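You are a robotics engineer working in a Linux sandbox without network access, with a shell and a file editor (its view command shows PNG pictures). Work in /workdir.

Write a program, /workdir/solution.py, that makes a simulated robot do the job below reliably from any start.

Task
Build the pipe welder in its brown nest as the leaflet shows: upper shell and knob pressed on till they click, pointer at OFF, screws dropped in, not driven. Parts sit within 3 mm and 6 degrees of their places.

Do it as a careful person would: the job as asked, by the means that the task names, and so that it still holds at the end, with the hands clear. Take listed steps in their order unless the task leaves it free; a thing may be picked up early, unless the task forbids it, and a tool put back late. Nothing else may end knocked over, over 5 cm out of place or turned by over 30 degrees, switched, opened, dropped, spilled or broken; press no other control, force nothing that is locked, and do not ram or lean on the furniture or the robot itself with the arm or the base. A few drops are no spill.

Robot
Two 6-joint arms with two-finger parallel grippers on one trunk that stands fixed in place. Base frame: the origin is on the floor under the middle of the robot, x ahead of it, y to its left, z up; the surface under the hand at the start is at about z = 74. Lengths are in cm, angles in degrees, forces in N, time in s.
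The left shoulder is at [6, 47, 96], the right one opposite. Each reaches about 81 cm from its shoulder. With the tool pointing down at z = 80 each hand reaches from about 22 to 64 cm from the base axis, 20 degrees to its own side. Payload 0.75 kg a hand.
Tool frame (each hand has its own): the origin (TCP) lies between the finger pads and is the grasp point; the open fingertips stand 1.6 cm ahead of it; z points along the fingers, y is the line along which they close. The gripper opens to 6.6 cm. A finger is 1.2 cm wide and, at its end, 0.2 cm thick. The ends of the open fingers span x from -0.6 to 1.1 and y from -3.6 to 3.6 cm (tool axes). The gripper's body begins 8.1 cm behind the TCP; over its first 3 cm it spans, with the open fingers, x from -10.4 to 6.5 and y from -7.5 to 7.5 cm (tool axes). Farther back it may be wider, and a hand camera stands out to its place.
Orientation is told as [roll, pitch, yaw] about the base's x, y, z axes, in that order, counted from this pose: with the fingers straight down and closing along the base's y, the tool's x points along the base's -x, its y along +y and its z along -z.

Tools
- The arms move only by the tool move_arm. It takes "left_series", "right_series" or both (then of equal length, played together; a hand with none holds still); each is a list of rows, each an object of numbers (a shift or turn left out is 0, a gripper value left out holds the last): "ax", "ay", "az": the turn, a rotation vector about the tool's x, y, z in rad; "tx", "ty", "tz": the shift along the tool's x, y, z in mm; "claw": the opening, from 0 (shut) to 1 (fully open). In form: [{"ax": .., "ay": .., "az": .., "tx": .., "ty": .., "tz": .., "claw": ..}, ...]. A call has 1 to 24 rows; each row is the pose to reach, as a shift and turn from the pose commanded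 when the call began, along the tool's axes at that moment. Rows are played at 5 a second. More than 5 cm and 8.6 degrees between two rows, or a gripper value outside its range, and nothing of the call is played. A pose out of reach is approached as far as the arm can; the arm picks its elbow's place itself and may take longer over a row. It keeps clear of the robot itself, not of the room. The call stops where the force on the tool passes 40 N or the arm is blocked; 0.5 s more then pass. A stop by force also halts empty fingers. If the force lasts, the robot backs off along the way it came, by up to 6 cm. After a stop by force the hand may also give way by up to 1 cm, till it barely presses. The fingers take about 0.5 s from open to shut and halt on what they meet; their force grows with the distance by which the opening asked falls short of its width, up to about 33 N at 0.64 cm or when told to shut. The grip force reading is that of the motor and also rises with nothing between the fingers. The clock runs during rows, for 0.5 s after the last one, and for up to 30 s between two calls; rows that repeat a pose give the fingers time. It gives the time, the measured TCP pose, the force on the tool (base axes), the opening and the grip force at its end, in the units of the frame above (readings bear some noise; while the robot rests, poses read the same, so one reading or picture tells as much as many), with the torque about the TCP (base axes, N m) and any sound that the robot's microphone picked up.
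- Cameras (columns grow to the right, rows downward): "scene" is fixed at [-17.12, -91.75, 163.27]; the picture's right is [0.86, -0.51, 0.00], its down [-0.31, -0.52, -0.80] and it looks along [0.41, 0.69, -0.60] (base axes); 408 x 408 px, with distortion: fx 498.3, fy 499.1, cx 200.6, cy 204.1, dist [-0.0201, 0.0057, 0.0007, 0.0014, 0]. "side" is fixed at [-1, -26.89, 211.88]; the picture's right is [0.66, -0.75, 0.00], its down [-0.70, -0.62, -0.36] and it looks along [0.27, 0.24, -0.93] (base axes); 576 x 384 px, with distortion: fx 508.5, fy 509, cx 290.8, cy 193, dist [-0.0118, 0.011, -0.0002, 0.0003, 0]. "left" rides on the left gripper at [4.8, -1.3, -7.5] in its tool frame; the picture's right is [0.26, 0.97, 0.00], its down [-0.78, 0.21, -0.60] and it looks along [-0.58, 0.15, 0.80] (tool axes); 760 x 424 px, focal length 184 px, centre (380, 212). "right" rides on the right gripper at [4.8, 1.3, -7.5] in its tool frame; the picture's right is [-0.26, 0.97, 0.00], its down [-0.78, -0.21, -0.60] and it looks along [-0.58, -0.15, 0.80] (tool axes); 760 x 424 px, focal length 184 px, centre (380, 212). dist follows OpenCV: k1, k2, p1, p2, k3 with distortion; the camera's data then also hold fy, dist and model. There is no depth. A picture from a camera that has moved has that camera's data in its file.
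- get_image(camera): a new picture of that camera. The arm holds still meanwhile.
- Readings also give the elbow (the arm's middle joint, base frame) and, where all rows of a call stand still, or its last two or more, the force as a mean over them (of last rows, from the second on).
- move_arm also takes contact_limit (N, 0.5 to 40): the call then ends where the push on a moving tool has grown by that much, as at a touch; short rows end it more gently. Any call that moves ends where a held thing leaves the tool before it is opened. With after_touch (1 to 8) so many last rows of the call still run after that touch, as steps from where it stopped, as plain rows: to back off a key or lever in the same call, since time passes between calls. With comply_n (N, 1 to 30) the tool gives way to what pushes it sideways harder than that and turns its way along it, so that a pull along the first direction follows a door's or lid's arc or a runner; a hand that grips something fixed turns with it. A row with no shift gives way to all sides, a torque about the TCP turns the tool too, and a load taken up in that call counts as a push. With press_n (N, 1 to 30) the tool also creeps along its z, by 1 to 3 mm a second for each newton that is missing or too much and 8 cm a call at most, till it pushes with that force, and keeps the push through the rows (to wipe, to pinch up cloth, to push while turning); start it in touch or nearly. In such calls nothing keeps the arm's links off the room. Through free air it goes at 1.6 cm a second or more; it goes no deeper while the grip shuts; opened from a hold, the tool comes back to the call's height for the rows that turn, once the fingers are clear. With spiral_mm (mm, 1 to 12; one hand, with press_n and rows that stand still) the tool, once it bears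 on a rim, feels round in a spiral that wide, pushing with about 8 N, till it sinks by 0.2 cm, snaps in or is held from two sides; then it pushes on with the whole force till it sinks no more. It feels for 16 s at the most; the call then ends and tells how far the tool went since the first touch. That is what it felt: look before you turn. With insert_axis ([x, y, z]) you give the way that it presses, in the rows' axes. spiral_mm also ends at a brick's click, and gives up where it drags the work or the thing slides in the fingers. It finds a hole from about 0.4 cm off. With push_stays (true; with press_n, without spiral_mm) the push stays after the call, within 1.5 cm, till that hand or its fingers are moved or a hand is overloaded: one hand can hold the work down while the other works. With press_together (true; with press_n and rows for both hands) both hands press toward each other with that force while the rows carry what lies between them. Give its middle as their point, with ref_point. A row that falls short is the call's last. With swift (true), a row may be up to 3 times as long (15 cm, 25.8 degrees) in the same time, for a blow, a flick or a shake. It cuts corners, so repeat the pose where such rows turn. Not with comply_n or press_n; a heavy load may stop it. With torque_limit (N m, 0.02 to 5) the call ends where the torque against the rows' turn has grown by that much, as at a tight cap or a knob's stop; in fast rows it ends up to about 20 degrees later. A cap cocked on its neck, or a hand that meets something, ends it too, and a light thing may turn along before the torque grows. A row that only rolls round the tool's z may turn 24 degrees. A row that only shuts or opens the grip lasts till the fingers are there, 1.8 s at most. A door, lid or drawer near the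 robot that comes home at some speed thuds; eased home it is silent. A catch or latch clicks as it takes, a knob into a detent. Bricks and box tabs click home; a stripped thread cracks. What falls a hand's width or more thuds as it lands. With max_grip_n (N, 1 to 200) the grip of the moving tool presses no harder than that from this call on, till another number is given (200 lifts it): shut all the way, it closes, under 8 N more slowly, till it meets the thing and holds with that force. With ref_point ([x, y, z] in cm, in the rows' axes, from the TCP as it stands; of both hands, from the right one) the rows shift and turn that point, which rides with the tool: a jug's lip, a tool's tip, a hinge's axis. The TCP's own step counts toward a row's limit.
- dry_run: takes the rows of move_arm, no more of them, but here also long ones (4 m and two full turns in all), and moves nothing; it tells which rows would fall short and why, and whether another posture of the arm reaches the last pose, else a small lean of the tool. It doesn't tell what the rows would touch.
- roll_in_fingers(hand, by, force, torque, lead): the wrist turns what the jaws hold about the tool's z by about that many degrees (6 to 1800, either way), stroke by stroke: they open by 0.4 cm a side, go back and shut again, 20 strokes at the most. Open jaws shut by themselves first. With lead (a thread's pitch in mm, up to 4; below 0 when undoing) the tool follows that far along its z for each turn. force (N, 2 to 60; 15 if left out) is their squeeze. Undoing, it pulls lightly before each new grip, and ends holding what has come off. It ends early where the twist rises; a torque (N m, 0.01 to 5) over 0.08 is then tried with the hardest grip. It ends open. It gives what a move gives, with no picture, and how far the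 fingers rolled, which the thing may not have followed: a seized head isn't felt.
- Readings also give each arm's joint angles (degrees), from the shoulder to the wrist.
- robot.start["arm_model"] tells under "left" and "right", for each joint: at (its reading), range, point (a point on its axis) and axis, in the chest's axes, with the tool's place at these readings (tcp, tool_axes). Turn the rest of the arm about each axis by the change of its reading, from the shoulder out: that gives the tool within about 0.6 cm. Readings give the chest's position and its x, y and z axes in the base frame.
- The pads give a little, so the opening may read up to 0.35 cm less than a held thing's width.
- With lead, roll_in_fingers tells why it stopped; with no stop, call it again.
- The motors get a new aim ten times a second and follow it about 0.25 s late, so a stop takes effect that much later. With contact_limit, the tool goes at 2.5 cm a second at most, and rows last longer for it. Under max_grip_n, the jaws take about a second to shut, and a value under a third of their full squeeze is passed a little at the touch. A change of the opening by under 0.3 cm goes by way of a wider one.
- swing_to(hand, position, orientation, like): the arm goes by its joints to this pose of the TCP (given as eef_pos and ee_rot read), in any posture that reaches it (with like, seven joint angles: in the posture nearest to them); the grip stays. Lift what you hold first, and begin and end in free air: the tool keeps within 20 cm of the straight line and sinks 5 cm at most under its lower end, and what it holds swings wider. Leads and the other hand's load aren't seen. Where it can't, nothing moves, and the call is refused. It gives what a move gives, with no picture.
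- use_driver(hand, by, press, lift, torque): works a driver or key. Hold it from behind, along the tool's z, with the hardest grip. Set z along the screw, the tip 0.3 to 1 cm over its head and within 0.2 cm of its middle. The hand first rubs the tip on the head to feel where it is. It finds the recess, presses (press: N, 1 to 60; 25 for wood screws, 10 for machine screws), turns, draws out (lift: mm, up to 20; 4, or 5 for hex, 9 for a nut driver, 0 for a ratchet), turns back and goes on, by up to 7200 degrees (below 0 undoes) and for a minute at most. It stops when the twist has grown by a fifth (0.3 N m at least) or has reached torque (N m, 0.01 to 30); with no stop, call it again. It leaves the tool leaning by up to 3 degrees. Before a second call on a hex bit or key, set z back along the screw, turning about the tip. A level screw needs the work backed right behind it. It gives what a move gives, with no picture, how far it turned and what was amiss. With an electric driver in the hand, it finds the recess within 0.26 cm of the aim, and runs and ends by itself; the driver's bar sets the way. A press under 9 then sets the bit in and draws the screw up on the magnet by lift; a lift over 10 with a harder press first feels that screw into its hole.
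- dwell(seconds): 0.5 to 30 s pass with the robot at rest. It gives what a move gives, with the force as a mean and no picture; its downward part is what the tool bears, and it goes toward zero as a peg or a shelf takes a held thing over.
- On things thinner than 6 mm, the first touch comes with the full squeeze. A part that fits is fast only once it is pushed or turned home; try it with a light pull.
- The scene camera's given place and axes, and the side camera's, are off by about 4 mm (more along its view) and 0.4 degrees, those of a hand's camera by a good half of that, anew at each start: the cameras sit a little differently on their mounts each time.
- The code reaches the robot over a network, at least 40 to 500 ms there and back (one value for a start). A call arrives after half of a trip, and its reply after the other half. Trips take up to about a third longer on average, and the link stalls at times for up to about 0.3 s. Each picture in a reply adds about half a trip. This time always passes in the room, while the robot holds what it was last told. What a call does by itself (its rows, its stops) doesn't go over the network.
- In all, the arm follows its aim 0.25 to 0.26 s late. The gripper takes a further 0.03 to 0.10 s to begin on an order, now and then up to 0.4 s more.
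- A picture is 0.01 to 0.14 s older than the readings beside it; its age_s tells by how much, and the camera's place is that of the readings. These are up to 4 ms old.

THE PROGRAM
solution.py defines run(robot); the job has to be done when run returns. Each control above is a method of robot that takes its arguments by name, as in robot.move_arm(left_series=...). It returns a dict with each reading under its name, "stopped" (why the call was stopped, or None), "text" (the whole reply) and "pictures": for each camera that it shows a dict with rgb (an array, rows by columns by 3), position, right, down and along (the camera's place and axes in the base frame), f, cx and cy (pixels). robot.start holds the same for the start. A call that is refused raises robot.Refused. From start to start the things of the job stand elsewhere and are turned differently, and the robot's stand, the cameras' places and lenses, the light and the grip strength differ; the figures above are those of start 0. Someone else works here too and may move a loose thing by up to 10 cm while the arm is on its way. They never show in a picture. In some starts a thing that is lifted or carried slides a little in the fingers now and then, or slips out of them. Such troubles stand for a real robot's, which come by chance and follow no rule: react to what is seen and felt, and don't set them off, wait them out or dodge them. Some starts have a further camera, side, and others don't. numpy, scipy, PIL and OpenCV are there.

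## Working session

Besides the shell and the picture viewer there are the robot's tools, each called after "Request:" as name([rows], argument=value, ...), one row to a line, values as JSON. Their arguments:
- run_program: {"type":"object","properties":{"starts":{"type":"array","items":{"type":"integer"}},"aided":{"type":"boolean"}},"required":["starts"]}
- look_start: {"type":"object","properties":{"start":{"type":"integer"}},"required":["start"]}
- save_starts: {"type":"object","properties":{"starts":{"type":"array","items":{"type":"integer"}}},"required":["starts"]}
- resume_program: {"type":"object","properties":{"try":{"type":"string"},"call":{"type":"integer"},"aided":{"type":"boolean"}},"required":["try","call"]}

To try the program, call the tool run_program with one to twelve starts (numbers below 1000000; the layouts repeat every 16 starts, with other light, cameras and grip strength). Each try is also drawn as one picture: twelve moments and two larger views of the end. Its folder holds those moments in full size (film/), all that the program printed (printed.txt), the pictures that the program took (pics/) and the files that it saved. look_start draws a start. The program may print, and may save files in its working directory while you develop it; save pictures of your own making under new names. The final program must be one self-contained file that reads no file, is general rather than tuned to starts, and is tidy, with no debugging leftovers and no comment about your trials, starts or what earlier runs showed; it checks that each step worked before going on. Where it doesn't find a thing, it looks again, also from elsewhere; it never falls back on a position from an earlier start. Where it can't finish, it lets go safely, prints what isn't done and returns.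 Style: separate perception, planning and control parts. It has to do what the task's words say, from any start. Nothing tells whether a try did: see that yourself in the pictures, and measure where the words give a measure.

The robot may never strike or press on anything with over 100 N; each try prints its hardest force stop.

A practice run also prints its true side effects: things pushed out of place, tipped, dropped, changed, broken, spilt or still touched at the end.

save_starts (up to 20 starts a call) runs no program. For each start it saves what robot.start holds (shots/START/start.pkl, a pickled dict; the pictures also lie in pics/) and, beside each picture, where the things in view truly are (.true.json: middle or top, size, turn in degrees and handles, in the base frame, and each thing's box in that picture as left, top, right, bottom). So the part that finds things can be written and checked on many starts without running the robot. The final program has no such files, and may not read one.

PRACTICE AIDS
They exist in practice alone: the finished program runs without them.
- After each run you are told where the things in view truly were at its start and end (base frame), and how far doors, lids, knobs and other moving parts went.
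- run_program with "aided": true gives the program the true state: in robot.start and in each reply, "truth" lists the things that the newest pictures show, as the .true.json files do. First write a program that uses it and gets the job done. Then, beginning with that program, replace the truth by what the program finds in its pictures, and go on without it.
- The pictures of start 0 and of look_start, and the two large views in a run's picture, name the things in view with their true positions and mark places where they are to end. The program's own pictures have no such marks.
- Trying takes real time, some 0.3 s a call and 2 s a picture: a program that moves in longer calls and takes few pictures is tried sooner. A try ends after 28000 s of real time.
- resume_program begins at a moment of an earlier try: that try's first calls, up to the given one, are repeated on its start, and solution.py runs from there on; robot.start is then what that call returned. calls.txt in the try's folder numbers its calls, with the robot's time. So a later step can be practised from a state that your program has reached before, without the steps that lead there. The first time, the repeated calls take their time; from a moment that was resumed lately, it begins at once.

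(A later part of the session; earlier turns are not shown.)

Request:
run_program(starts=[0,1,2,3,4,5,6,7])

```text
start 0: the program ran to its end; ended at 86 s after 52 calls; force stops 0; side effects: none; picture: runs/021_start0/film.png
truly, at the start (base frame, cm): lower shell middle [32.2, 34.4, 74.9], turned -92.0 degrees; heater unit middle [55.9, 24.5, 75.8], turned 88.0 degrees; green indicator middle [47.7, -21.6, 76.2], turned -90.0 degrees; red indicator middle [47.7, -26.2, 76.2], turned -90.0 degrees; lamp keeper middle [28.6, -10.1, 74.6], turned -45.0 degrees; shaft bush middle [42.8, -27.2, 74.6], turned -102.0 degrees; dial thermostat middle [55.0, -13.7, 76.1], turned -174.0 degrees; terminal block middle [63.6, -31.3, 75.0], turned 81.0 degrees; blue capacitor middle [35.0, -38.5, 75.0], turned -126.0 degrees; rocker switch middle [41.3, -18.4, 74.8], turned -116.0 degrees; mains inlet middle [60.5, -11.7, 74.8], turned 171.0 degrees; mica shield middle [58.4, -33.0, 76.0], turned -90.0 degrees; upper shell middle [34.9, -28.7, 74.9], turned -90.0 degrees; pointer knob middle [52.2, -37.9, 75.4], turned 94.0 degrees; leaflet middle [74.7, 7.3, 87.3], turned -87.0 degrees
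truly, at the end (base frame, cm): lower shell middle [32.2, 34.4, 74.9], turned -92.0 degrees; heater unit middle [55.9, 24.5, 75.8], turned 88.0 degrees; lamp keeper middle [28.6, -10.1, 74.6], turned -45.0 degrees; shaft bush middle [42.8, -27.2, 74.6], turned -102.0 degrees; dial thermostat middle [55.0, -13.7, 76.1], turned -174.0 degrees; terminal block middle [63.6, -31.3, 75.0], turned 81.0 degrees; blue capacitor middle [35.0, -38.5, 75.0], turned -126.0 degrees; rocker switch middle [41.3, -18.4, 74.8], turned -116.0 degrees; mains inlet middle [60.5, -11.7, 74.8], turned 171.0 degrees; mica shield middle [58.4, -33.0, 76.0], turned -90.0 degrees; shell screw middle [57.7, 9.0, 75.7], turned -90.0 degrees; shell screw middle [57.7, -1.5, 75.7], turned -90.0 degrees; shell screw middle [57.7, -5.0, 75.7], turned -90.0 degrees; upper shell middle [34.9, -28.7, 74.9], turned -90.0 degrees; pointer knob middle [52.2, -37.9, 75.4], turned 94.0 degrees; black test plug middle [52.1, -50.0, 74.6], turned -90.0 degrees

start 1: the program ran to its end; ended at 81 s after 52 calls; force stops 0; side effects: none; picture: runs/021_start1/film.png
truly, at the start (base frame, cm): lower shell middle [31.7, 28.6, 74.9], turned -90.0 degrees; heater unit middle [48.3, 17.2, 75.8], turned -42.0 degrees; green indicator middle [42.7, -26.6, 76.2], turned -90.0 degrees; red indicator middle [42.7, -31.2, 76.2], turned -90.0 degrees; lamp keeper middle [31.9, -37.4, 74.6], turned -10.0 degrees; shaft bush middle [48.3, -24.5, 75.2], turned 22.0 degrees; dial thermostat middle [58.2, -8.1, 76.1], turned 19.0 degrees; terminal block middle [24.6, -11.0, 75.0], turned -118.0 degrees; blue capacitor middle [58.0, -38.3, 74.4], turned -12.0 degrees; rocker switch middle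 [64.6, -31.5, 74.8], turned -14.0 degrees; mains inlet middle [49.8, -28.5, 75.4], turned 2.0 degrees; mica shield middle [53.4, -38.0, 76.0], turned -90.0 degrees; upper shell middle [28.5, -25.6, 74.9], turned 85.0 degrees; pointer knob middle [45.1, -35.5, 75.4], turned -10.0 degrees; black test plug middle [47.1, -55.0, 74.6], turned -90.0 degrees; leaflet middle [72.6, -1.2, 87.3], turned -89.0 degrees
truly, at the end (base frame, cm): lower shell middle [31.7, 28.6, 74.9], turned -90.0 degrees; heater unit middle [48.3, 17.2, 75.8], turned -42.0 degrees; lamp keeper middle [31.9, -37.4, 74.6], turned -10.0 degrees; shaft bush middle [48.3, -24.5, 75.2], turned 22.0 degrees; dial thermostat middle [58.2, -8.1, 76.1], turned 19.0 degrees; terminal block middle [24.6, -11.0, 75.0], turned -118.0 degrees; blue capacitor middle [58.0, -38.3, 74.4], turned -12.0 degrees; rocker switch middle [64.6, -31.5, 74.8], turned -14.0 degrees; mains inlet middle [49.8, -28.5, 75.4], turned 2.0 degrees; mica shield middle [53.4, -38.0, 76.0], turned -90.0 degrees; shell screw middle [52.7, -3.0, 75.7], turned -90.0 degrees; shell screw middle [52.7, -6.5, 75.7], turned -90.0 degrees; shell screw middle [52.7, -10.0, 75.7], turned -90.0 degrees; upper shell middle [28.5, -25.6, 74.9], turned 85.0 degrees; pointer knob middle [45.1, -35.5, 75.4], turned -10.0 degrees; black test plug middle [47.1, -55.0, 74.6], turned -90.0 degrees

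start 2: the program ran to its end; ended at 80 s after 52 calls; force stops 0; side effects: none; picture: runs/021_start2/film.png
truly, at the start (base frame, cm): lower shell middle [30.3, 34.2, 74.9], turned -156.0 degrees; heater unit middle [45.8, 12.2, 75.8], turned 0.0 degrees; green indicator middle [42.7, -26.6, 76.2], turned -90.0 degrees; red indicator middle [42.7, -31.2, 76.2], turned -90.0 degrees; lamp keeper middle [63.0, -34.9, 74.6], turned -105.0 degrees; shaft bush middle [35.9, -23.2, 74.6], turned 17.0 degrees; dial thermostat middle [50.8, -29.1, 76.7], turned 13.0 degrees; terminal block middle [56.3, -20.1, 75.0], turned 28.0 degrees; blue capacitor middle [47.9, -0.7, 75.0], turned -85.0 degrees; rocker switch middle [38.4, -27.8, 74.8], turned -172.0 degrees; mains inlet middle [67.7, -32.4, 74.8], turned -8.0 degrees; mica shield middle [53.4, -38.0, 76.0], turned -90.0 degrees; upper shell middle [28.2, -34.4, 74.9], turned -103.0 degrees; pointer knob middle [47.5, -36.8, 75.4], turned 108.0 degrees
truly, at the end (base frame, cm): lower shell middle [30.3, 34.2, 74.9], turned -156.0 degrees; heater unit middle [45.8, 12.2, 75.8], turned 0.0 degrees; red indicator middle [42.7, -31.2, 76.2], turned -90.0 degrees; lamp keeper middle [63.0, -34.9, 74.6], turned -105.0 degrees; shaft bush middle [35.9, -23.2, 74.6], turned 17.0 degrees; dial thermostat middle [50.8, -29.1, 76.7], turned 13.0 degrees; terminal block middle [56.3, -20.1, 75.0], turned 28.0 degrees; blue capacitor middle [47.9, -0.7, 75.0], turned -85.0 degrees; rocker switch middle [38.4, -27.8, 74.8], turned -172.0 degrees; mains inlet middle [67.7, -32.4, 74.8], turned -8.0 degrees; mica shield middle [53.4, -38.0, 76.0], turned -90.0 degrees; shell screw middle [52.7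, -3.0, 75.7], turned -90.0 degrees; shell screw middle [52.7, -6.5, 75.7], turned -90.0 degrees; shell screw middle [52.7, -10.0, 75.7], turned -90.0 degrees; upper shell middle [28.2, -34.4, 74.9], turned -103.0 degrees; pointer knob middle [47.5, -36.8, 75.4], turned 108.0 degrees

start 3: the program ran to its end; ended at 89 s after 52 calls; force stops 0; side effects: none; picture: runs/021_start3/film.png
truly, at the start (base frame, cm): lower shell middle [30.7, 33.2, 74.9], turned -100.0 degrees; heater unit middle [48.5, 28.9, 76.0], turned 105.0 degrees; green indicator middle [42.7, -16.6, 76.2], turned -90.0 degrees; red indicator middle [42.7, -21.2, 76.2], turned -90.0 degrees; lamp keeper middle [23.2, -2.0, 74.6], turned -72.0 degrees; shaft bush middle [47.6, 6.2, 74.6], turned -27.0 degrees; dial thermostat middle [47.8, -22.5, 76.7], turned 51.0 degrees; terminal block middle [57.5, -6.9, 75.0], turned -38.0 degrees; blue capacitor middle [35.6, -29.9, 75.0], turned 140.0 degrees; rocker switch middle [65.0, -21.0, 74.8], turned -8.0 degrees; mains inlet middle [53.1, -10.1, 74.8], turned 12.0 degrees; mica shield middle [53.4, -28.0, 76.0], turned -90.0 degrees; upper shell middle [29.2, -17.6, 74.9], turned -100.0 degrees; pointer knob middle [44.6, -27.6, 75.4], turned -97.0 degrees; leaflet middle [72.1, 8.5, 87.3], turned -86.0 degrees
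truly, at the end (base frame, cm): lower shell middle [30.7, 33.2, 74.9], turned -100.0 degrees; heater unit middle [48.5, 28.9, 76.0], turned 105.0 degrees; lamp keeper middle [23.2, -2.0, 74.6], turned -72.0 degrees; shaft bush middle [47.6, 6.2, 74.6], turned -27.0 degrees; dial thermostat middle [47.8, -22.5, 76.7], turned 51.0 degrees; terminal block middle [57.5, -6.9, 75.0], turned -38.0 degrees; blue capacitor middle [35.6, -29.9, 75.0], turned 140.0 degrees; rocker switch middle [65.0, -21.0, 74.8], turned -8.0 degrees; mains inlet middle [53.1, -10.1, 74.8], turned 12.0 degrees; mica shield middle [53.4, -28.0, 76.0], turned -90.0 degrees; shell screw middle [52.7, 3.5, 75.7], turned -90.0 degrees; shell screw middle [52.7, 0.0, 75.7], turned -90.0 degrees; upper shell middle [29.2, -17.6, 74.9], turned -100.0 degrees; pointer knob middle [44.6, -27.6, 75.4], turned -97.0 degrees; black test plug middle [47.1, -45.0, 74.6], turned -90.0 degrees; black test plug middle [47.1, -50.2, 74.6], turned -90.0 degrees

start 4: the program ran to its end; ended at 79 s after 52 calls; force stops 0; side effects: none; picture: runs/021_start4/film.png
truly, at the start (base frame, cm): lower shell middle [34.2, 28.7, 74.9], turned -173.0 degrees; heater unit middle [54.2, 30.2, 76.1], turned -12.0 degrees; lamp keeper middle [32.3, -11.8, 74.6], turned 73.0 degrees; shaft bush middle [52.3, -36.7, 75.2], turned -106.0 degrees; dial thermostat middle [54.1, -29.6, 76.7], turned 165.0 degrees; terminal block middle [54.1, -21.4, 75.0], turned -92.0 degrees; blue capacitor middle [66.3, -30.9, 75.0], turned -29.0 degrees; rocker switch middle [75.3, -32.5, 74.8], turned -171.0 degrees; mains inlet middle [43.3, -31.0, 74.8], turned 84.0 degrees; mica shield middle [58.4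, -38.0, 76.0], turned -90.0 degrees; upper shell middle [34.1, -30.9, 74.9], turned -89.0 degrees; pointer knob middle [41.1, -42.7, 74.8], turned -174.0 degrees
truly, at the end (base frame, cm): lower shell middle [34.2, 28.7, 74.9], turned -173.0 degrees; heater unit middle [54.2, 30.2, 76.1], turned -12.0 degrees; lamp keeper middle [32.3, -11.8, 74.6], turned 73.0 degrees; shaft bush middle [52.3, -36.7, 75.2], turned -106.0 degrees; dial thermostat middle [54.1, -29.6, 76.7], turned 165.0 degrees; terminal block middle [54.1, -21.4, 75.0], turned -92.0 degrees; blue capacitor middle [66.3, -30.9, 75.0], turned -29.0 degrees; rocker switch middle [75.3, -32.5, 74.8], turned -171.0 degrees; mains inlet middle [43.3, -31.0, 74.8], turned 84.0 degrees; mica shield middle [58.4, -38.0, 76.0], turned -90.0 degrees; shell screw middle [57.7, 4.0, 75.7], turned -90.0 degrees; shell screw middle [57.7, 0.5, 75.7], turned -90.0 degrees; shell screw middle [57.7, -3.0, 75.7], turned -90.0 degrees; shell screw middle [57.7, -6.5, 75.7], turned -90.0 degrees; shell screw middle [57.7, -10.0, 75.7], turned -90.0 degrees; upper shell middle [34.1, -30.9, 74.9], turned -89.0 degrees

start 5: the program ran to its end; ended at 91 s after 52 calls; force stops 0; side effects: none; picture: runs/021_start5/film.png
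truly, at the start (base frame, cm): lower shell middle [33.8, 26.1, 74.9], turned -101.0 degrees; heater unit middle [51.0, 22.3, 75.8], turned 10.0 degrees; green indicator middle [47.7, -26.6, 76.2], turned -90.0 degrees; red indicator middle [47.7, -31.2, 76.2], turned -90.0 degrees; lamp keeper middle [29.6, -16.1, 74.6], turned -95.0 degrees; shaft bush middle [55.4, -27.9, 75.2], turned -151.0 degrees; dial thermostat middle [31.3, -9.9, 76.1], turned -55.0 degrees; terminal block middle [51.6, -25.3, 75.6], turned 110.0 degrees; blue capacitor middle [53.4, -35.1, 75.6], turned 43.0 degrees; rocker switch middle [36.9, -42.8, 74.8], turned 31.0 degrees; mains inlet middle [49.1, -34.9, 75.4], turned -10.0 degrees; mica shield middle [58.4, -38.0, 76.0], turned -90.0 degrees; upper shell middle [32.7, -31.6, 74.9], turned -95.0 degrees; pointer knob middle [54.9, -44.3, 74.8], turned 65.0 degrees; leaflet middle [74.7, -0.1, 87.3], turned -83.0 degrees
truly, at the end (base frame, cm): lower shell middle [33.8, 26.1, 74.9], turned -101.0 degrees; heater unit middle [51.0, 22.3, 75.8], turned 10.0 degrees; lamp keeper middle [29.6, -16.1, 74.6], turned -95.0 degrees; shaft bush middle [55.4, -27.9, 75.2], turned -151.0 degrees; dial thermostat middle [31.3, -9.9, 76.1], turned -55.0 degrees; terminal block middle [51.6, -25.3, 75.6], turned 110.0 degrees; blue capacitor middle [53.4, -35.1, 75.6], turned 43.0 degrees; rocker switch middle [36.9, -42.8, 74.8], turned 31.0 degrees; mains inlet middle [49.1, -34.9, 75.4], turned -10.0 degrees; mica shield middle [58.4, -38.0, 76.0], turned -90.0 degrees; shell screw middle [57.7, 0.5, 75.7], turned -90.0 degrees; shell screw middle [57.7, -3.0, 75.7], turned -90.0 degrees; shell screw middle [57.7, -6.5, 75.7], turned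 -90.0 degrees; shell screw middle [57.7, -10.0, 75.7], turned -90.0 degrees; upper shell middle [32.7, -31.6, 74.9], turned -95.0 degrees; pointer knob middle [54.9, -44.3, 74.8], turned 65.0 degrees

start 6: the program ran to its end; ended at 88 s after 52 calls; force stops 0; side effects: none; picture: runs/021_start6/film.png
truly, at the start (base frame, cm): lower shell middle [31.3, 42.9, 74.9], turned 2.0 degrees; heater unit middle [54.7, 29.2, 75.8], turned 83.0 degrees; green indicator middle [42.7, -26.6, 76.2], turned -90.0 degrees; red indicator middle [42.7, -31.2, 76.2], turned -90.0 degrees; lamp keeper middle [50.4, -18.8, 74.6], turned 121.0 degrees; shaft bush middle [62.0, -29.9, 74.6], turned 126.0 degrees; dial thermostat middle [56.6, -18.9, 76.1], turned 59.0 degrees; terminal block middle [46.5, -29.4, 75.6], turned -26.0 degrees; blue capacitor middle [25.9, -22.7, 75.0], turned -132.0 degrees; rocker switch middle [43.2, -23.4, 75.2], turned -30.0 degrees; mains inlet middle [60.8, -34.4, 74.8], turned 5.0 degrees; mica shield middle [53.4, -38.0, 76.0], turned -90.0 degrees; upper shell middle [28.5, -33.3, 74.9], turned -87.0 degrees; pointer knob middle [33.3, -44.3, 74.8], turned -160.0 degrees; leaflet middle [70.6, -2.9, 87.3], turned -89.0 degrees; black test plug middle [47.1, -55.0, 74.6], turned -90.0 degrees
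truly, at the end (base frame, cm): lower shell middle [31.3, 42.9, 74.9], turned 2.0 degrees; heater unit middle [54.7, 29.2, 75.8], turned 83.0 degrees; lamp keeper middle [50.4, -18.8, 74.6], turned 121.0 degrees; shaft bush middle [62.0, -29.9, 74.6], turned 126.0 degrees; dial thermostat middle [56.6, -18.9, 76.1], turned 59.0 degrees; terminal block middle [46.5, -29.4, 75.6], turned -26.0 degrees; blue capacitor middle [25.9, -22.7, 75.0], turned -132.0 degrees; rocker switch middle [43.2, -23.4, 75.2], turned -30.0 degrees; mains inlet middle [60.8, -34.4, 74.8], turned 5.0 degrees; mica shield middle [53.4, -38.0, 76.0], turned -90.0 degrees; shell screw middle [52.7, -3.0, 75.7], turned -90.0 degrees; shell screw middle [52.7, -6.5, 75.7], turned -90.0 degrees; shell screw middle [52.7, -10.0, 75.7], turned -90.0 degrees; upper shell middle [28.5, -33.3, 74.9], turned -87.0 degrees; pointer knob middle [33.3, -44.3, 74.8], turned -160.0 degrees; black test plug middle [47.1, -55.0, 74.6], turned -90.0 degrees

start 7: the program ran to its end; ended at 85 s after 52 calls; force stops 0; side effects: none; picture: runs/021_start7/film.png
truly, at the start (base frame, cm): lower shell middle [32.3, 33.8, 74.9], turned -86.0 degrees; heater unit middle [54.5, 36.6, 75.9], turned 124.0 degrees; green indicator middle [47.7, -21.6, 76.2], turned -90.0 degrees; red indicator middle [47.7, -26.2, 76.2], turned -90.0 degrees; lamp keeper middle [31.1, -14.1, 74.6], turned 85.0 degrees; shaft bush middle [66.6, -35.8, 74.6], turned -168.0 degrees; dial thermostat middle [58.3, -14.0, 76.1], turned -2.0 degrees; terminal block middle [53.1, -37.1, 75.6], turned 117.0 degrees; blue capacitor middle [50.5, -32.0, 75.6], turned -141.0 degrees; rocker switch middle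 [28.7, -10.0, 74.8], turned -15.0 degrees; mains inlet middle [57.9, -29.7, 75.4], turned 157.0 degrees; mica shield middle [58.4, -33.0, 76.0], turned -90.0 degrees; upper shell middle [33.9, -27.6, 74.9], turned -85.0 degrees; pointer knob middle [43.6, -34.3, 75.1], turned -125.0 degrees; black test lead middle [38.7, -52.6, 74.2]; black test plug middle [52.1, -50.0, 74.6], turned -90.0 degrees
truly, at the end (base frame, cm): lower shell middle [32.3, 33.8, 74.9], turned -86.0 degrees; heater unit middle [54.5, 36.6, 75.9], turned 124.0 degrees; lamp keeper middle [31.1, -14.1, 74.6], turned 85.0 degrees; shaft bush middle [66.6, -35.8, 74.6], turned -168.0 degrees; dial thermostat middle [58.3, -14.0, 76.1], turned -2.0 degrees; terminal block middle [53.1, -37.1, 75.6], turned 117.0 degrees; blue capacitor middle [50.5, -32.0, 75.6], turned -141.0 degrees; rocker switch middle [28.7, -10.0, 74.8], turned -15.0 degrees; mains inlet middle [57.9, -29.7, 75.4], turned 157.0 degrees; mica shield middle [58.4, -33.0, 76.0], turned -90.0 degrees; shell screw middle [57.7, -1.5, 75.7], turned -90.0 degrees; shell screw middle [57.7, -5.0, 75.7], turned -90.0 degrees; upper shell middle [33.9, -27.6, 74.9], turned -85.0 degrees; pointer knob middle [43.6, -34.3, 75.1], turned -125.0 degrees; black test plug middle [52.1, -50.0, 74.6], turned -90.0 degrees; leaflet middle [75.0, 0.6, 87.3], turned -89.0 degrees
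```

```bash
cd /workdir; for s in 0 1 2 3 4 5 6 7; do echo "s$s $(grep station runs/021_start$s/log.txt | cut -d' ' -f3-) | $(grep look runs/021_start$s/log.txt | awk '{printf "%s ", $5}')"; grep NOPOSE runs/021_start$s/log.txt; done; grep -v look runs/021_start0/log.txt | cut -d' ' -f3- | tr '\n' ';'
```

```text
s0 station 0.50 [-2.0 -5.0 0.0|0.0 0.0 -1.5]  | 0.54 0.67 0.56 0.67 0.70 0.73 0.63 0.49 0.52 0.53 0.60 0.70 0.74 0.74 0.80 0.78 0.72 0.76 0.76 0.74 0.69 0.76 0.77 0.74 
s1 station 0.49 [-2.0 10.0 0.0|0.0 0.0 0.0]  | 0.52 0.61 0.49 0.66 0.58 0.69 0.59 0.42 0.48 0.50 0.31 0.57 0.67 0.63 0.69 0.69 0.62 0.71 0.69 0.56 0.62 0.72 0.68 0.65 
s2 station 0.48 [-2.0 -5.0 0.0|0.0 0.0 0.0]  | 0.54 0.56 0.14 0.15 0.46 0.54 0.48 0.28 0.24 0.16 0.45 0.56 0.66 0.59 0.72 0.71 0.66 0.73 0.61 0.55 0.63 0.62 0.62 0.50 
s3 station 0.62 [3.0 0.0 0.0|0.0 0.0 0.0]  | 0.52 0.70 0.58 0.69 0.68 0.75 0.58 0.56 0.54 0.58 0.64 0.62 0.76 0.73 0.84 0.78 0.76 0.77 0.72 0.72 0.67 0.82 0.82 0.62 
s4 station 0.53 [-7.0 20.0 0.0|0.0 0.0 0.0]  | 0.65 0.61 0.53 0.67 0.61 0.62 0.65 0.41 0.45 0.56 0.62 0.65 0.76 0.72 0.80 0.83 0.78 0.81 0.76 0.74 0.70 0.73 0.72 0.61 
s5 station 0.35 [-2.0 0.0 0.0|0.0 0.0 0.0]  | 0.65 0.70 0.68 0.79 0.74 0.79 0.69 0.55 0.60 0.64 0.46 0.58 0.62 0.58 0.61 0.70 0.67 0.67 0.63 0.53 0.59 0.74 0.69 0.60 
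s6 station 0.63 [-7.0 5.0 0.0|0.0 0.0 0.0]  | 0.57 0.67 0.62 0.68 0.72 0.75 0.71 0.45 0.57 0.59 0.57 0.73 0.74 0.71 0.84 0.77 0.72 0.82 0.73 0.65 0.68 0.78 0.80 0.67 
s7 station 0.39 [-7.0 0.0 0.0|0.0 0.0 -1.5]  | 0.53 0.69 0.60 0.69 0.68 0.68 0.56 0.46 0.53 0.58 0.35 0.64 0.72 0.68 0.81 0.81 0.74 0.73 0.75 0.76 0.73 0.75 0.72 0.62 
station 0.50 [-2.0 -5.0 0.0|0.0 0.0 -1.5] ;mount 0.42 ;pose -8 0 0.00 95.50 ;pose -8 -2 0.00 88.50 ;pose -16 0 0.00 85.50 ;pose -8 2 0.00 84.50 ;pose -12 -11 0.00 88.50 ;pose -27 -11 0.00 88.50 ;pose -42 -11 0.00 88.50 ;pose -42 3 0.00 88.50 ;pose -28 10 0.00 88.50 ;pose -13 8 4.00 88.58 ;cal [-0.94 -0.04 -0.15 -1.63 1.43 4.41 1.27 0.52 -0.04 -0.02 0.02 -0.08 0.07 -0.00] ;mount 0.42 ;pose 10 0 0.00 95.50 ;pose 10 -2 0.00 88.50 ;pose 20 0 0.00 85.50 ;pose 10 2 0.00 84.50 ;pose 5 -11 0.00 88.50 ;pose 20 -11 0.00 88.50 ;pose 35 -11 0.00 88.50 ;pose 35 3 0.00 88.50 ;pose 20 3 0.00 88.50 ;pose 4 3 12.00 88.56 ;pose 4 15 24.00 88.02 ;pose 19 16 12.00 88.56 ;pose 35 15 0.00 88.50 ;pose 31 26 20.00 88.26 ;cal [-2.41 -0.15 0.38 2.83 -0.17 1.15 -1.32 0.31 0.07 0.07 -0.07 -0.02 -0.05 0.02] ;
```

Request:
run_program(starts=[8,9,10,11,12,13,14,15])

```text
start 8: the program ran to its end; ended at 78 s after 52 calls; force stops 0; side effects: none; picture: runs/022_start8/film.png
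truly, at the start (base frame, cm): lower shell middle [30.8, 32.6, 74.9], turned 174.0 degrees; heater unit middle [36.4, 15.2, 75.9], turned 8.0 degrees; green indicator middle [42.7, -36.6, 76.2], turned -90.0 degrees; red indicator middle [42.7, -41.2, 76.2], turned -90.0 degrees; lamp keeper middle [25.5, -29.7, 74.6], turned -149.0 degrees; shaft bush middle [63.3, -46.6, 74.6], turned -110.0 degrees; dial thermostat middle [38.3, -51.1, 76.4], turned 112.0 degrees; terminal block middle [61.8, -31.3, 75.0], turned 74.0 degrees; blue capacitor middle [52.2, -26.8, 75.0], turned 19.0 degrees; rocker switch middle [57.4, -36.9, 75.1], turned -45.0 degrees; mains inlet middle [25.4, -20.0, 74.8], turned 70.0 degrees; mica shield middle [53.4, -48.0, 76.0], turned -90.0 degrees; upper shell middle [29.2, -43.3, 74.9], turned -89.0 degrees; pointer knob middle [47.4, -52.7, 75.4], turned -164.0 degrees; leaflet middle [69.6, -5.0, 87.3], turned -80.0 degrees; black test plug middle [47.1, -65.0, 74.6], turned -90.0 degrees
truly, at the end (base frame, cm): lower shell middle [30.8, 32.6, 74.9], turned 174.0 degrees; heater unit middle [36.4, 15.2, 75.9], turned 8.0 degrees; green indicator middle [42.7, -36.6, 76.2], turned -90.0 degrees; red indicator middle [42.7, -41.2, 76.2], turned -90.0 degrees; lamp keeper middle [25.5, -29.7, 74.6], turned -149.0 degrees; shaft bush middle [63.3, -46.6, 74.6], turned -110.0 degrees; dial thermostat middle [38.3, -51.1, 76.4], turned 112.0 degrees; terminal block middle [61.8, -31.3, 75.0], turned 74.0 degrees; blue capacitor middle [52.2, -26.8, 75.0], turned 19.0 degrees; rocker switch middle [57.4, -36.9, 75.1], turned -45.0 degrees; mains inlet middle [25.4, -20.0, 74.8], turned 70.0 degrees; mica shield middle [53.4, -48.0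, 76.0], turned -90.0 degrees; shell screw middle [52.7, -20.0, 75.7], turned -90.0 degrees; upper shell middle [29.2, -43.3, 74.9], turned -89.0 degrees; pointer knob middle [47.4, -52.7, 75.4], turned -164.0 degrees; black test plug middle [47.1, -65.0, 74.6], turned -90.0 degrees

start 9: the program ran to its end; ended at 83 s after 40 calls; force stops 0; side effects: none; picture: runs/022_start9/film.png
truly, at the start (base frame, cm): lower shell middle [25.8, 23.3, 74.9], turned 98.0 degrees; heater unit middle [44.0, 20.0, 75.8], turned 6.0 degrees; green indicator middle [37.7, -31.6, 76.2], turned -90.0 degrees; red indicator middle [37.7, -36.2, 76.2], turned -90.0 degrees; lamp keeper middle [57.3, -37.2, 74.6], turned -140.0 degrees; shaft bush middle [53.4, -47.0, 74.6], turned 39.0 degrees; dial thermostat middle [22.2, -26.3, 76.1], turned 34.0 degrees; terminal block middle [33.5, -44.1, 75.0], turned -177.0 degrees; blue capacitor middle [45.4, -39.0, 75.6], turned 99.0 degrees; rocker switch middle [41.0, -33.5, 75.4], turned 146.0 degrees; mains inlet middle [44.4, -22.4, 74.8], turned 168.0 degrees; mica shield middle [48.4, -43.0, 76.0], turned -90.0 degrees; shell screw middle [47.7, -1.0, 75.7], turned -90.0 degrees; shell screw middle [47.7, -4.5, 75.7], turned -90.0 degrees; upper shell middle [23.4, -40.3, 74.9], turned -101.0 degrees; pointer knob middle [34.8, -49.0, 75.1], turned -22.0 degrees
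truly, at the end (base frame, cm): lower shell middle [25.8, 23.3, 74.9], turned 98.0 degrees; heater unit middle [44.0, 20.0, 75.8], turned 6.0 degrees; lamp keeper middle [57.3, -37.2, 74.6], turned -140.0 degrees; shaft bush middle [53.4, -47.0, 74.6], turned 39.0 degrees; dial thermostat middle [22.2, -26.3, 76.1], turned 34.0 degrees; terminal block middle [33.5, -44.1, 75.0], turned -177.0 degrees; blue capacitor middle [45.4, -39.0, 75.6], turned 99.0 degrees; rocker switch middle [41.0, -33.5, 75.4], turned 146.0 degrees; mains inlet middle [44.4, -22.4, 74.8], turned 168.0 degrees; mica shield middle [48.4, -43.0, 76.0], turned -90.0 degrees; shell screw middle [47.7, -15.0, 75.7], turned -90.0 degrees; upper shell middle [23.4, -40.3, 74.9], turned -101.0 degrees; pointer knob middle [34.8, -49.0, 75.1], turned -22.0 degrees; black test plug middle [42.1, -60.0, 74.6], turned -90.0 degrees; leaflet middle [65.7, -8.6, 87.3], turned -88.0 degrees; black test plug middle [42.1, -65.2, 74.6], turned -90.0 degrees

start 10: the program ran to its end; ended at 97 s after 52 calls; force stops 0; side effects: none; picture: runs/022_start10/film.png
truly, at the start (base frame, cm): lower shell middle [33.0, 40.2, 74.9], turned -102.0 degrees; heater unit middle [55.0, 22.7, 75.8], turned -65.0 degrees; green indicator middle [47.7, -21.6, 76.2], turned -90.0 degrees; red indicator middle [47.7, -26.2, 76.2], turned -90.0 degrees; lamp keeper middle [61.5, -12.2, 74.6], turned 168.0 degrees; shaft bush middle [62.9, -22.2, 74.6], turned -85.0 degrees; dial thermostat middle [53.5, -22.8, 76.7], turned -152.0 degrees; terminal block middle [51.4, -37.5, 75.6], turned -27.0 degrees; blue capacitor middle [55.0, -39.8, 74.4], turned 91.0 degrees; rocker switch middle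 [67.8, -37.8, 74.8], turned -177.0 degrees; mains inlet middle [30.3, -5.6, 74.8], turned -99.0 degrees; mica shield middle [58.4, -33.0, 76.0], turned -90.0 degrees; upper shell middle [34.0, -29.4, 74.9], turned -94.0 degrees; pointer knob middle [46.9, -31.0, 75.4], turned -126.0 degrees
truly, at the end (base frame, cm): lower shell middle [33.0, 40.2, 74.9], turned -102.0 degrees; heater unit middle [55.0, 22.7, 75.8], turned -65.0 degrees; lamp keeper middle [61.5, -12.2, 74.6], turned 168.0 degrees; shaft bush middle [62.9, -22.2, 74.6], turned -85.0 degrees; dial thermostat middle [53.5, -22.8, 76.7], turned -152.0 degrees; terminal block middle [51.4, -37.5, 75.6], turned -27.0 degrees; blue capacitor middle [55.0, -39.8, 74.4], turned 91.0 degrees; rocker switch middle [67.8, -37.8, 74.8], turned -177.0 degrees; mains inlet middle [30.3, -5.6, 74.8], turned -99.0 degrees; mica shield middle [58.4, -33.0, 76.0], turned -90.0 degrees; shell screw middle [57.7, -1.5, 75.7], turned -90.0 degrees; shell screw middle [57.7, -5.0, 75.7], turned -90.0 degrees; upper shell middle [34.0, -29.4, 74.9], turned -94.0 degrees; pointer knob middle [46.9, -31.0, 75.4], turned -126.0 degrees; black test plug middle [52.1, -50.0, 74.6], turned -90.0 degrees; black test plug middle [52.1, -55.2, 74.6], turned -90.0 degrees

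start 11: the program ran to its end; ended at 76 s after 52 calls; force stops 0; side effects: none; picture: runs/022_start11/film.png
truly, at the start (base frame, cm): lower shell middle [30.6, 24.2, 74.9], turned -100.0 degrees; heater unit middle [43.5, 14.9, 76.4], turned 93.0 degrees; green indicator middle [42.7, -31.6, 76.2], turned -90.0 degrees; red indicator middle [42.7, -36.2, 76.2], turned -90.0 degrees; lamp keeper middle [57.6, -47.4, 75.0], turned -89.0 degrees; shaft bush middle [51.0, -19.4, 74.6], turned 139.0 degrees; dial thermostat middle [27.5, -5.8, 76.1], turned 127.0 degrees; terminal block middle [56.6, -36.9, 75.6], turned 118.0 degrees; blue capacitor middle [38.7, -46.2, 75.3], turned 97.0 degrees; rocker switch middle [55.2, -20.1, 74.8], turned 100.0 degrees; mains inlet middle [30.6, -30.1, 74.8], turned 29.0 degrees; mica shield middle [53.4, -43.0, 76.0], turned -90.0 degrees; upper shell middle [29.6, -40.4, 74.9], turned -91.0 degrees; pointer knob middle [38.5, -40.6, 75.1], turned -119.0 degrees; black test plug middle [47.1, -60.0, 74.6], turned -90.0 degrees; leaflet middle [72.4, -8.4, 87.3], turned -102.0 degrees
truly, at the end (base frame, cm): lower shell middle [30.6, 24.2, 74.9], turned -100.0 degrees; heater unit middle [43.5, 14.9, 76.4], turned 93.0 degrees; lamp keeper middle [57.6, -47.4, 75.0], turned -89.0 degrees; shaft bush middle [51.0, -19.4, 74.6], turned 139.0 degrees; dial thermostat middle [27.5, -5.8, 76.1], turned 127.0 degrees; terminal block middle [56.6, -36.9, 75.6], turned 118.0 degrees; blue capacitor middle [38.7, -46.2, 75.3], turned 97.0 degrees; rocker switch middle [55.2, -20.1, 74.8], turned 100.0 degrees; mains inlet middle [30.6, -30.1, 74.8], turned 29.0 degrees; mica shield middle [53.4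, -43.0, 76.0], turned -90.0 degrees; shell screw middle [52.7, -15.0, 75.7], turned -90.0 degrees; upper shell middle [29.6, -40.4, 74.9], turned -91.0 degrees; pointer knob middle [38.5, -40.6, 75.1], turned -119.0 degrees; black test plug middle [47.1, -60.0, 74.6], turned -90.0 degrees; leaflet middle [72.4, -8.4, 87.3], turned -102.0 degrees; black test plug middle [47.1, -65.2, 74.6], turned -90.0 degrees

start 12: the program ran to its end; ended at 79 s after 52 calls; force stops 0; side effects: none; picture: runs/022_start12/film.png
truly, at the start (base frame, cm): lower shell middle [35.7, 19.0, 74.9], turned -14.0 degrees; heater unit middle [53.4, 19.8, 76.1], turned -57.0 degrees; green indicator middle [47.7, -31.6, 76.2], turned -90.0 degrees; red indicator middle [47.7, -36.2, 76.2], turned -90.0 degrees; lamp keeper middle [61.0, -21.6, 74.6], turned -46.0 degrees; shaft bush middle [37.7, -49.6, 74.6], turned 154.0 degrees; dial thermostat middle [30.5, -24.9, 76.1], turned 86.0 degrees; terminal block middle [60.8, -3.3, 75.0], turned -87.0 degrees; blue capacitor middle [31.8, -20.4, 75.0], turned 176.0 degrees; rocker switch middle [30.8, 0.0, 74.8], turned -56.0 degrees; mains inlet middle [57.1, -27.5, 74.7], turned 75.0 degrees; mica shield middle [58.4, -43.0, 76.0], turned -90.0 degrees; upper shell middle [37.1, -39.5, 74.9], turned -88.0 degrees; pointer knob middle [52.4, -43.5, 75.4], turned 83.0 degrees
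truly, at the end (base frame, cm): lower shell middle [35.7, 19.0, 74.9], turned -14.0 degrees; heater unit middle [53.4, 19.8, 76.1], turned -57.0 degrees; lamp keeper middle [61.0, -21.6, 74.6], turned -46.0 degrees; shaft bush middle [37.7, -49.6, 74.6], turned 154.0 degrees; dial thermostat middle [30.5, -24.9, 76.1], turned 86.0 degrees; terminal block middle [60.8, -3.3, 75.0], turned -87.0 degrees; blue capacitor middle [31.8, -20.4, 75.0], turned 176.0 degrees; rocker switch middle [30.8, 0.0, 74.8], turned -56.0 degrees; mains inlet middle [57.1, -27.5, 74.7], turned 75.0 degrees; mica shield middle [58.4, -43.0, 76.0], turned -90.0 degrees; shell screw middle [57.7, -15.0, 75.7], turned -90.0 degrees; upper shell middle [37.1, -39.5, 74.9], turned -88.0 degrees; pointer knob middle [52.4, -43.5, 75.4], turned 83.0 degrees; black test plug middle [52.1, -60.0, 74.6], turned -90.0 degrees; black test plug middle [52.1, -65.2, 74.6], turned -90.0 degrees; leaflet middle [75.4, -6.0, 87.3], turned -94.0 degrees

start 13: the program ran to its end; ended at 78 s after 52 calls; force stops 0; side effects: none; picture: runs/022_start13/film.png
truly, at the start (base frame, cm): lower shell middle [30.4, 42.9, 74.9], turned 162.0 degrees; heater unit middle [47.2, 28.9, 76.3], turned 77.0 degrees; red indicator middle [42.7, -21.2, 76.2], turned -90.0 degrees; lamp keeper middle [55.6, -32.9, 75.2], turned 13.0 degrees; shaft bush middle [57.9, -19.0, 74.6], turned 93.0 degrees; dial thermostat middle [32.4, -34.1, 76.1], turned 49.0 degrees; terminal block middle [61.2, -19.9, 75.0], turned 91.0 degrees; blue capacitor middle [42.4, -12.2, 74.4], turned 8.0 degrees; rocker switch middle [62.0, -27.0, 74.8], turned -98.0 degrees; mains inlet middle [57.6, -28.5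, 75.1], turned -94.0 degrees; mica shield middle [53.4, -28.0, 76.0], turned -90.0 degrees; upper shell middle [27.0, -22.9, 74.9], turned -91.0 degrees; pointer knob middle [40.3, -30.1, 75.4], turned 73.0 degrees
truly, at the end (base frame, cm): lower shell middle [30.4, 42.9, 74.9], turned 162.0 degrees; heater unit middle [47.2, 28.9, 76.3], turned 77.0 degrees; lamp keeper middle [55.6, -32.9, 75.2], turned 13.0 degrees; shaft bush middle [57.9, -19.0, 74.6], turned 93.0 degrees; dial thermostat middle [32.4, -34.1, 76.1], turned 49.0 degrees; terminal block middle [61.2, -19.9, 75.0], turned 91.0 degrees; blue capacitor middle [42.4, -12.2, 74.4], turned 8.0 degrees; rocker switch middle [62.0, -27.0, 74.8], turned -98.0 degrees; mains inlet middle [57.6, -28.5, 75.1], turned -94.0 degrees; mica shield middle [53.4, -28.0, 76.0], turned -90.0 degrees; shell screw middle [52.7, 0.0, 75.7], turned -90.0 degrees; upper shell middle [27.0, -22.9, 74.9], turned -91.0 degrees; pointer knob middle [40.3, -30.1, 75.4], turned 73.0 degrees; black test plug middle [47.1, -45.0, 74.6], turned -90.0 degrees; black test plug middle [47.1, -50.2, 74.6], turned -90.0 degrees; green test plug middle [47.1, -55.8, 74.6], turned -90.0 degrees

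start 14: the program ran to its end; ended at 83 s after 52 calls; force stops 0; side effects: none; picture: runs/022_start14/film.png
truly, at the start (base frame, cm): lower shell middle [32.1, 30.4, 74.9], turned -65.0 degrees; heater unit middle [48.0, 28.2, 76.2], turned -69.0 degrees; green indicator middle [42.7, -26.6, 76.2], turned -90.0 degrees; lamp keeper middle [23.0, -15.8, 74.6], turned -85.0 degrees; shaft bush middle [39.7, -29.6, 75.2], turned -84.0 degrees; dial thermostat middle [44.2, -45.5, 76.1], turned -66.0 degrees; terminal block middle [56.1, -21.3, 75.0], turned 73.0 degrees; blue capacitor middle [52.7, -16.9, 75.0], turned -31.0 degrees; rocker switch middle [28.5, -14.2, 74.8], turned 149.0 degrees; mains inlet middle [22.5, -21.1, 74.8], turned 10.0 degrees; mica shield middle [53.4, -38.0, 76.0], turned -90.0 degrees; upper shell middle [30.2, -35.2, 74.9], turned -88.0 degrees; pointer knob middle [52.7, -42.1, 75.4], turned -23.0 degrees; leaflet middle [71.1, 0.3, 87.3], turned -97.0 degrees
truly, at the end (base frame, cm): lower shell middle [32.1, 30.4, 74.9], turned -65.0 degrees; heater unit middle [48.0, 28.2, 76.2], turned -69.0 degrees; lamp keeper middle [23.0, -15.8, 74.6], turned -85.0 degrees; shaft bush middle [39.7, -29.6, 75.2], turned -84.0 degrees; dial thermostat middle [44.2, -45.5, 76.1], turned -66.0 degrees; terminal block middle [56.1, -21.3, 75.0], turned 73.0 degrees; blue capacitor middle [52.7, -16.9, 75.0], turned -31.0 degrees; rocker switch middle [28.5, -14.2, 74.8], turned 149.0 degrees; mains inlet middle [22.5, -21.1, 74.8], turned 10.0 degrees; mica shield middle [53.4, -38.0, 76.0], turned -90.0 degrees; shell screw middle [52.7, 0.5, 75.7], turned -90.0 degrees; shell screw middle [52.7, -3.0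, 75.7], turned -90.0 degrees; shell screw middle [52.7, -6.5, 75.7], turned -90.0 degrees; shell screw middle [52.7, -10.0, 75.7], turned -90.0 degrees; upper shell middle [30.2, -35.2, 74.9], turned -88.0 degrees; pointer knob middle [52.7, -42.1, 75.4], turned -23.0 degrees

start 15: the program ran to its end; ended at 86 s after 52 calls; force stops 0; side effects: none; picture: runs/022_start15/film.png
truly, at the start (base frame, cm): lower shell middle [33.5, 28.4, 74.9], turned -77.0 degrees; heater unit middle [54.8, 29.2, 76.0], turned 164.0 degrees; green indicator middle [47.7, -21.6, 76.2], turned -90.0 degrees; red indicator middle [47.7, -26.2, 76.2], turned -90.0 degrees; lamp keeper middle [66.4, -33.3, 74.6], turned -67.0 degrees; shaft bush middle [58.8, -23.6, 75.2], turned -59.0 degrees; dial thermostat middle [56.0, -11.8, 76.1], turned -13.0 degrees; terminal block middle [68.9, -26.1, 75.0], turned -83.0 degrees; blue capacitor middle [29.6, 4.1, 75.0], turned -106.0 degrees; rocker switch middle [30.8, -2.7, 74.8], turned 149.0 degrees; mains inlet middle [27.5, -15.5, 74.8], turned -67.0 degrees; mica shield middle [58.4, -33.0, 76.0], turned -90.0 degrees; upper shell middle [34.9, -30.6, 74.9], turned 105.0 degrees; pointer knob middle [49.2, -34.2, 75.4], turned -5.0 degrees
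truly, at the end (base frame, cm): lower shell middle [33.5, 28.4, 74.9], turned -77.0 degrees; heater unit middle [54.8, 29.2, 76.0], turned 164.0 degrees; lamp keeper middle [66.4, -33.3, 74.6], turned -67.0 degrees; shaft bush middle [58.8, -23.6, 75.2], turned -59.0 degrees; dial thermostat middle [56.0, -11.8, 76.1], turned -13.0 degrees; terminal block middle [68.9, -26.1, 75.0], turned -83.0 degrees; blue capacitor middle [29.6, 4.1, 75.0], turned -106.0 degrees; rocker switch middle [30.8, -2.7, 74.8], turned 149.0 degrees; mains inlet middle [27.5, -15.5, 74.8], turned -67.0 degrees; mica shield middle [58.4, -33.0, 76.0], turned -90.0 degrees; shell screw middle [57.7, -1.5, 75.7], turned -90.0 degrees; shell screw middle [57.7, -5.0, 75.7], turned -90.0 degrees; upper shell middle [34.9, -30.6, 74.9], turned 105.0 degrees; pointer knob middle [49.2, -34.2, 75.4], turned -5.0 degrees; black test plug middle [52.1, -50.0, 74.6], turned -90.0 degrees; leaflet middle [75.9, -0.3, 87.3], turned -96.0 degrees
```

```bash
cd /workdir; for s in 8 9 10 11 12 13 14 15; do echo "s$s $(grep station runs/022_start$s/log.txt | cut -d' ' -f3-) | $(grep look runs/022_start$s/log.txt | awk '{printf "%s ", $5}')"; grep NOPOSE runs/022_start$s/log.txt | tr '\n' ' '; done; echo; grep -E "look left|mount|cal" runs/021_start2/log.txt | head -14; grep -E "look|mount|cal" runs/022_start9/log.txt | cut -d' ' -f3-
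```

```text
s8 station 0.52 [3.0 0.0 0.0|0.0 0.0 0.0]  | 0.56 0.57 0.54 0.83 0.65 0.64 0.55 0.39 0.49 0.53 0.57 0.51 0.72 0.66 0.65 0.62 0.59 0.70 0.68 0.54 0.64 0.69 0.65 0.64 
s9 station 0.61 [8.0 0.0 0.0|0.0 0.0 0.0]  | 0.60 0.68 0.68 0.78 0.42 0.60 0.61 0.62 0.69 0.76 0.74 0.82 0.77 0.67 0.65 0.79 0.82 0.72 
24 c11 NOPOSE -12 -11  24 c11 NOPOSE -27 -11  24 c11 NOPOSE -42 -11  57 c26 NOPOSE 5 -11  57 c26 NOPOSE 20 -11  57 c26 NOPOSE 35 -11  s10 station 0.41 [3.0 0.0 0.0|0.0 0.0 0.0]  | 0.59 0.72 0.63 0.74 0.75 0.78 0.62 0.50 0.57 0.63 0.61 0.68 0.76 0.72 0.77 0.79 0.78 0.77 0.74 0.71 0.70 0.78 0.80 0.71 
s11 station 0.43 [-2.0 0.0 0.0|0.0 0.0 0.0]  | 0.55 0.61 0.46 0.76 0.55 0.68 0.50 0.34 0.45 0.53 0.47 0.47 0.66 0.61 0.61 0.54 0.58 0.62 0.60 0.44 0.47 0.62 0.57 0.53 
s12 station 0.54 [-7.0 -15.0 0.0|0.0 0.0 0.0]  | 0.62 0.68 0.54 0.82 0.66 0.64 0.65 0.34 0.54 0.55 0.50 0.51 0.59 0.55 0.59 0.55 0.54 0.64 0.62 0.46 0.54 0.65 0.62 0.59 
s13 station 0.72 [-2.0 0.0 0.0|0.0 0.0 0.0]  | 0.55 0.67 0.56 0.70 0.66 0.74 0.59 0.57 0.51 0.55 0.58 0.60 0.67 0.70 0.77 0.71 0.62 0.63 0.67 0.67 0.64 0.71 0.71 0.61 
s14 station 0.37 [3.0 -5.0 0.0|0.0 0.0 0.0]  | 0.59 0.66 0.67 0.80 0.75 0.70 0.68 0.35 0.58 0.62 0.54 0.66 0.72 0.68 0.76 0.76 0.74 0.73 0.69 0.61 0.68 0.81 0.72 0.67 
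s15 station 0.60 [3.0 5.0 0.0|0.0 0.0 0.0]  | 0.55 0.67 0.66 0.70 0.72 0.75 0.63 0.55 0.59 0.61 0.63 0.63 0.72 0.70 0.73 0.75 0.73 0.76 0.75 0.70 0.67 0.75 0.77 0.71 

0 c0 mount 0.17 
7 c5 look left 0.54 579 [-0.1 0.0 -0.1|-0.0 -0.0 -0.0] 
10 c7 look left 0.56 635 [0.1 -0.4 0.1|-0.0 0.1 0.0] 
15 c9 look left 0.14 568 [0.0 0.0 0.0|0.0 0.0 0.0] 
20 c11 look left 0.15 603 [0.0 0.0 0.0|0.0 0.0 0.0] 
25 c13 look left 0.46 485 [0.5 -0.2 0.4|-0.0 -0.0 0.0] 
27 c15 look left 0.54 661 [0.1 -0.3 0.4|-0.1 0.0 0.1] 
30 c17 look left 0.48 325 [-0.1 -0.1 0.3|-0.0 0.0 0.0] 
32 c19 look left 0.28 269 [0.0 0.0 0.0|0.0 0.0 0.0] 
34 c21 look left 0.24 420 [0.0 0.0 0.0|0.0 0.0 0.0] 
36 c23 look left 0.16 575 [0.0 0.0 0.0|0.0 0.0 0.0] 
36 c23 cal [0.02 0.84 -1.13 0.15 1.09 2.19 -0.46 -0.33 -0.02 0.01 0.01 0.10 0.10 0.00] 
36 c23 mount 0.40 
79 c52 cal [2.03 0.41 0.02 -6.91 -2.08 4.10 -0.70 0.08 0.15 -0.13 -0.09 0.01 -0.01 -0.02] 
mount 0.42 
look left 0.60 542 [-0.0 -0.0 0.0|0.0 -0.0 0.0] 
look left 0.68 719 [0.1 -0.1 0.0|0.0 -0.0 -0.0] 
look left 0.68 539 [0.0 0.1 -0.1|-0.0 -0.0 -0.0] 
look left 0.78 648 [0.1 -0.1 -0.0|0.0 -0.0 -0.0] 
look left 0.42 139 [-0.0 0.1 -0.0|0.0 -0.0 -0.0] 
look left 0.60 390 [0.1 0.1 0.0|-0.0 0.0 -0.0] 
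look left 0.61 557 [0.0 0.0 0.0|0.0 0.0 -0.0] 
cal [0.07 -0.09 -0.05 0.01 0.06 -1.26 0.77 0.05 -0.05 0.01 -0.01 0.04 -0.08 0.00] 
mount 0.49 
look right 0.62 624 [0.3 0.1 0.1|-0.0 0.1 -0.0] 
look right 0.69 457 [0.0 -0.0 0.1|-0.0 0.0 -0.0] 
look right 0.76 562 [0.1 0.0 -0.1|-0.0 0.0 0.0] 
look right 0.74 573 [0.1 -0.1 0.1|-0.0 0.0 -0.0] 
look right 0.82 381 [0.1 0.2 -0.1|0.0 0.0 -0.0] 
look right 0.77 701 [-0.1 0.0 -0.1|0.0 -0.0 0.0] 
look right 0.67 762 [0.1 -0.1 0.1|0.0 -0.0 -0.0] 
look right 0.65 560 [0.2 0.0 0.0|0.0 0.0 0.0] 
look right 0.79 419 [0.2 0.1 0.1|0.0 0.0 0.0] 
look right 0.82 378 [0.1 -0.0 0.0|0.0 -0.0 0.0] 
look right 0.72 285 [0.2 0.1 0.0|0.0 -0.0 -0.0] 
cal [-0.86 -0.36 0.50 2.69 0.45 4.78 1.07 -0.21 0.04 0.03 -0.02 -0.04 -0.01 0.05] 
```

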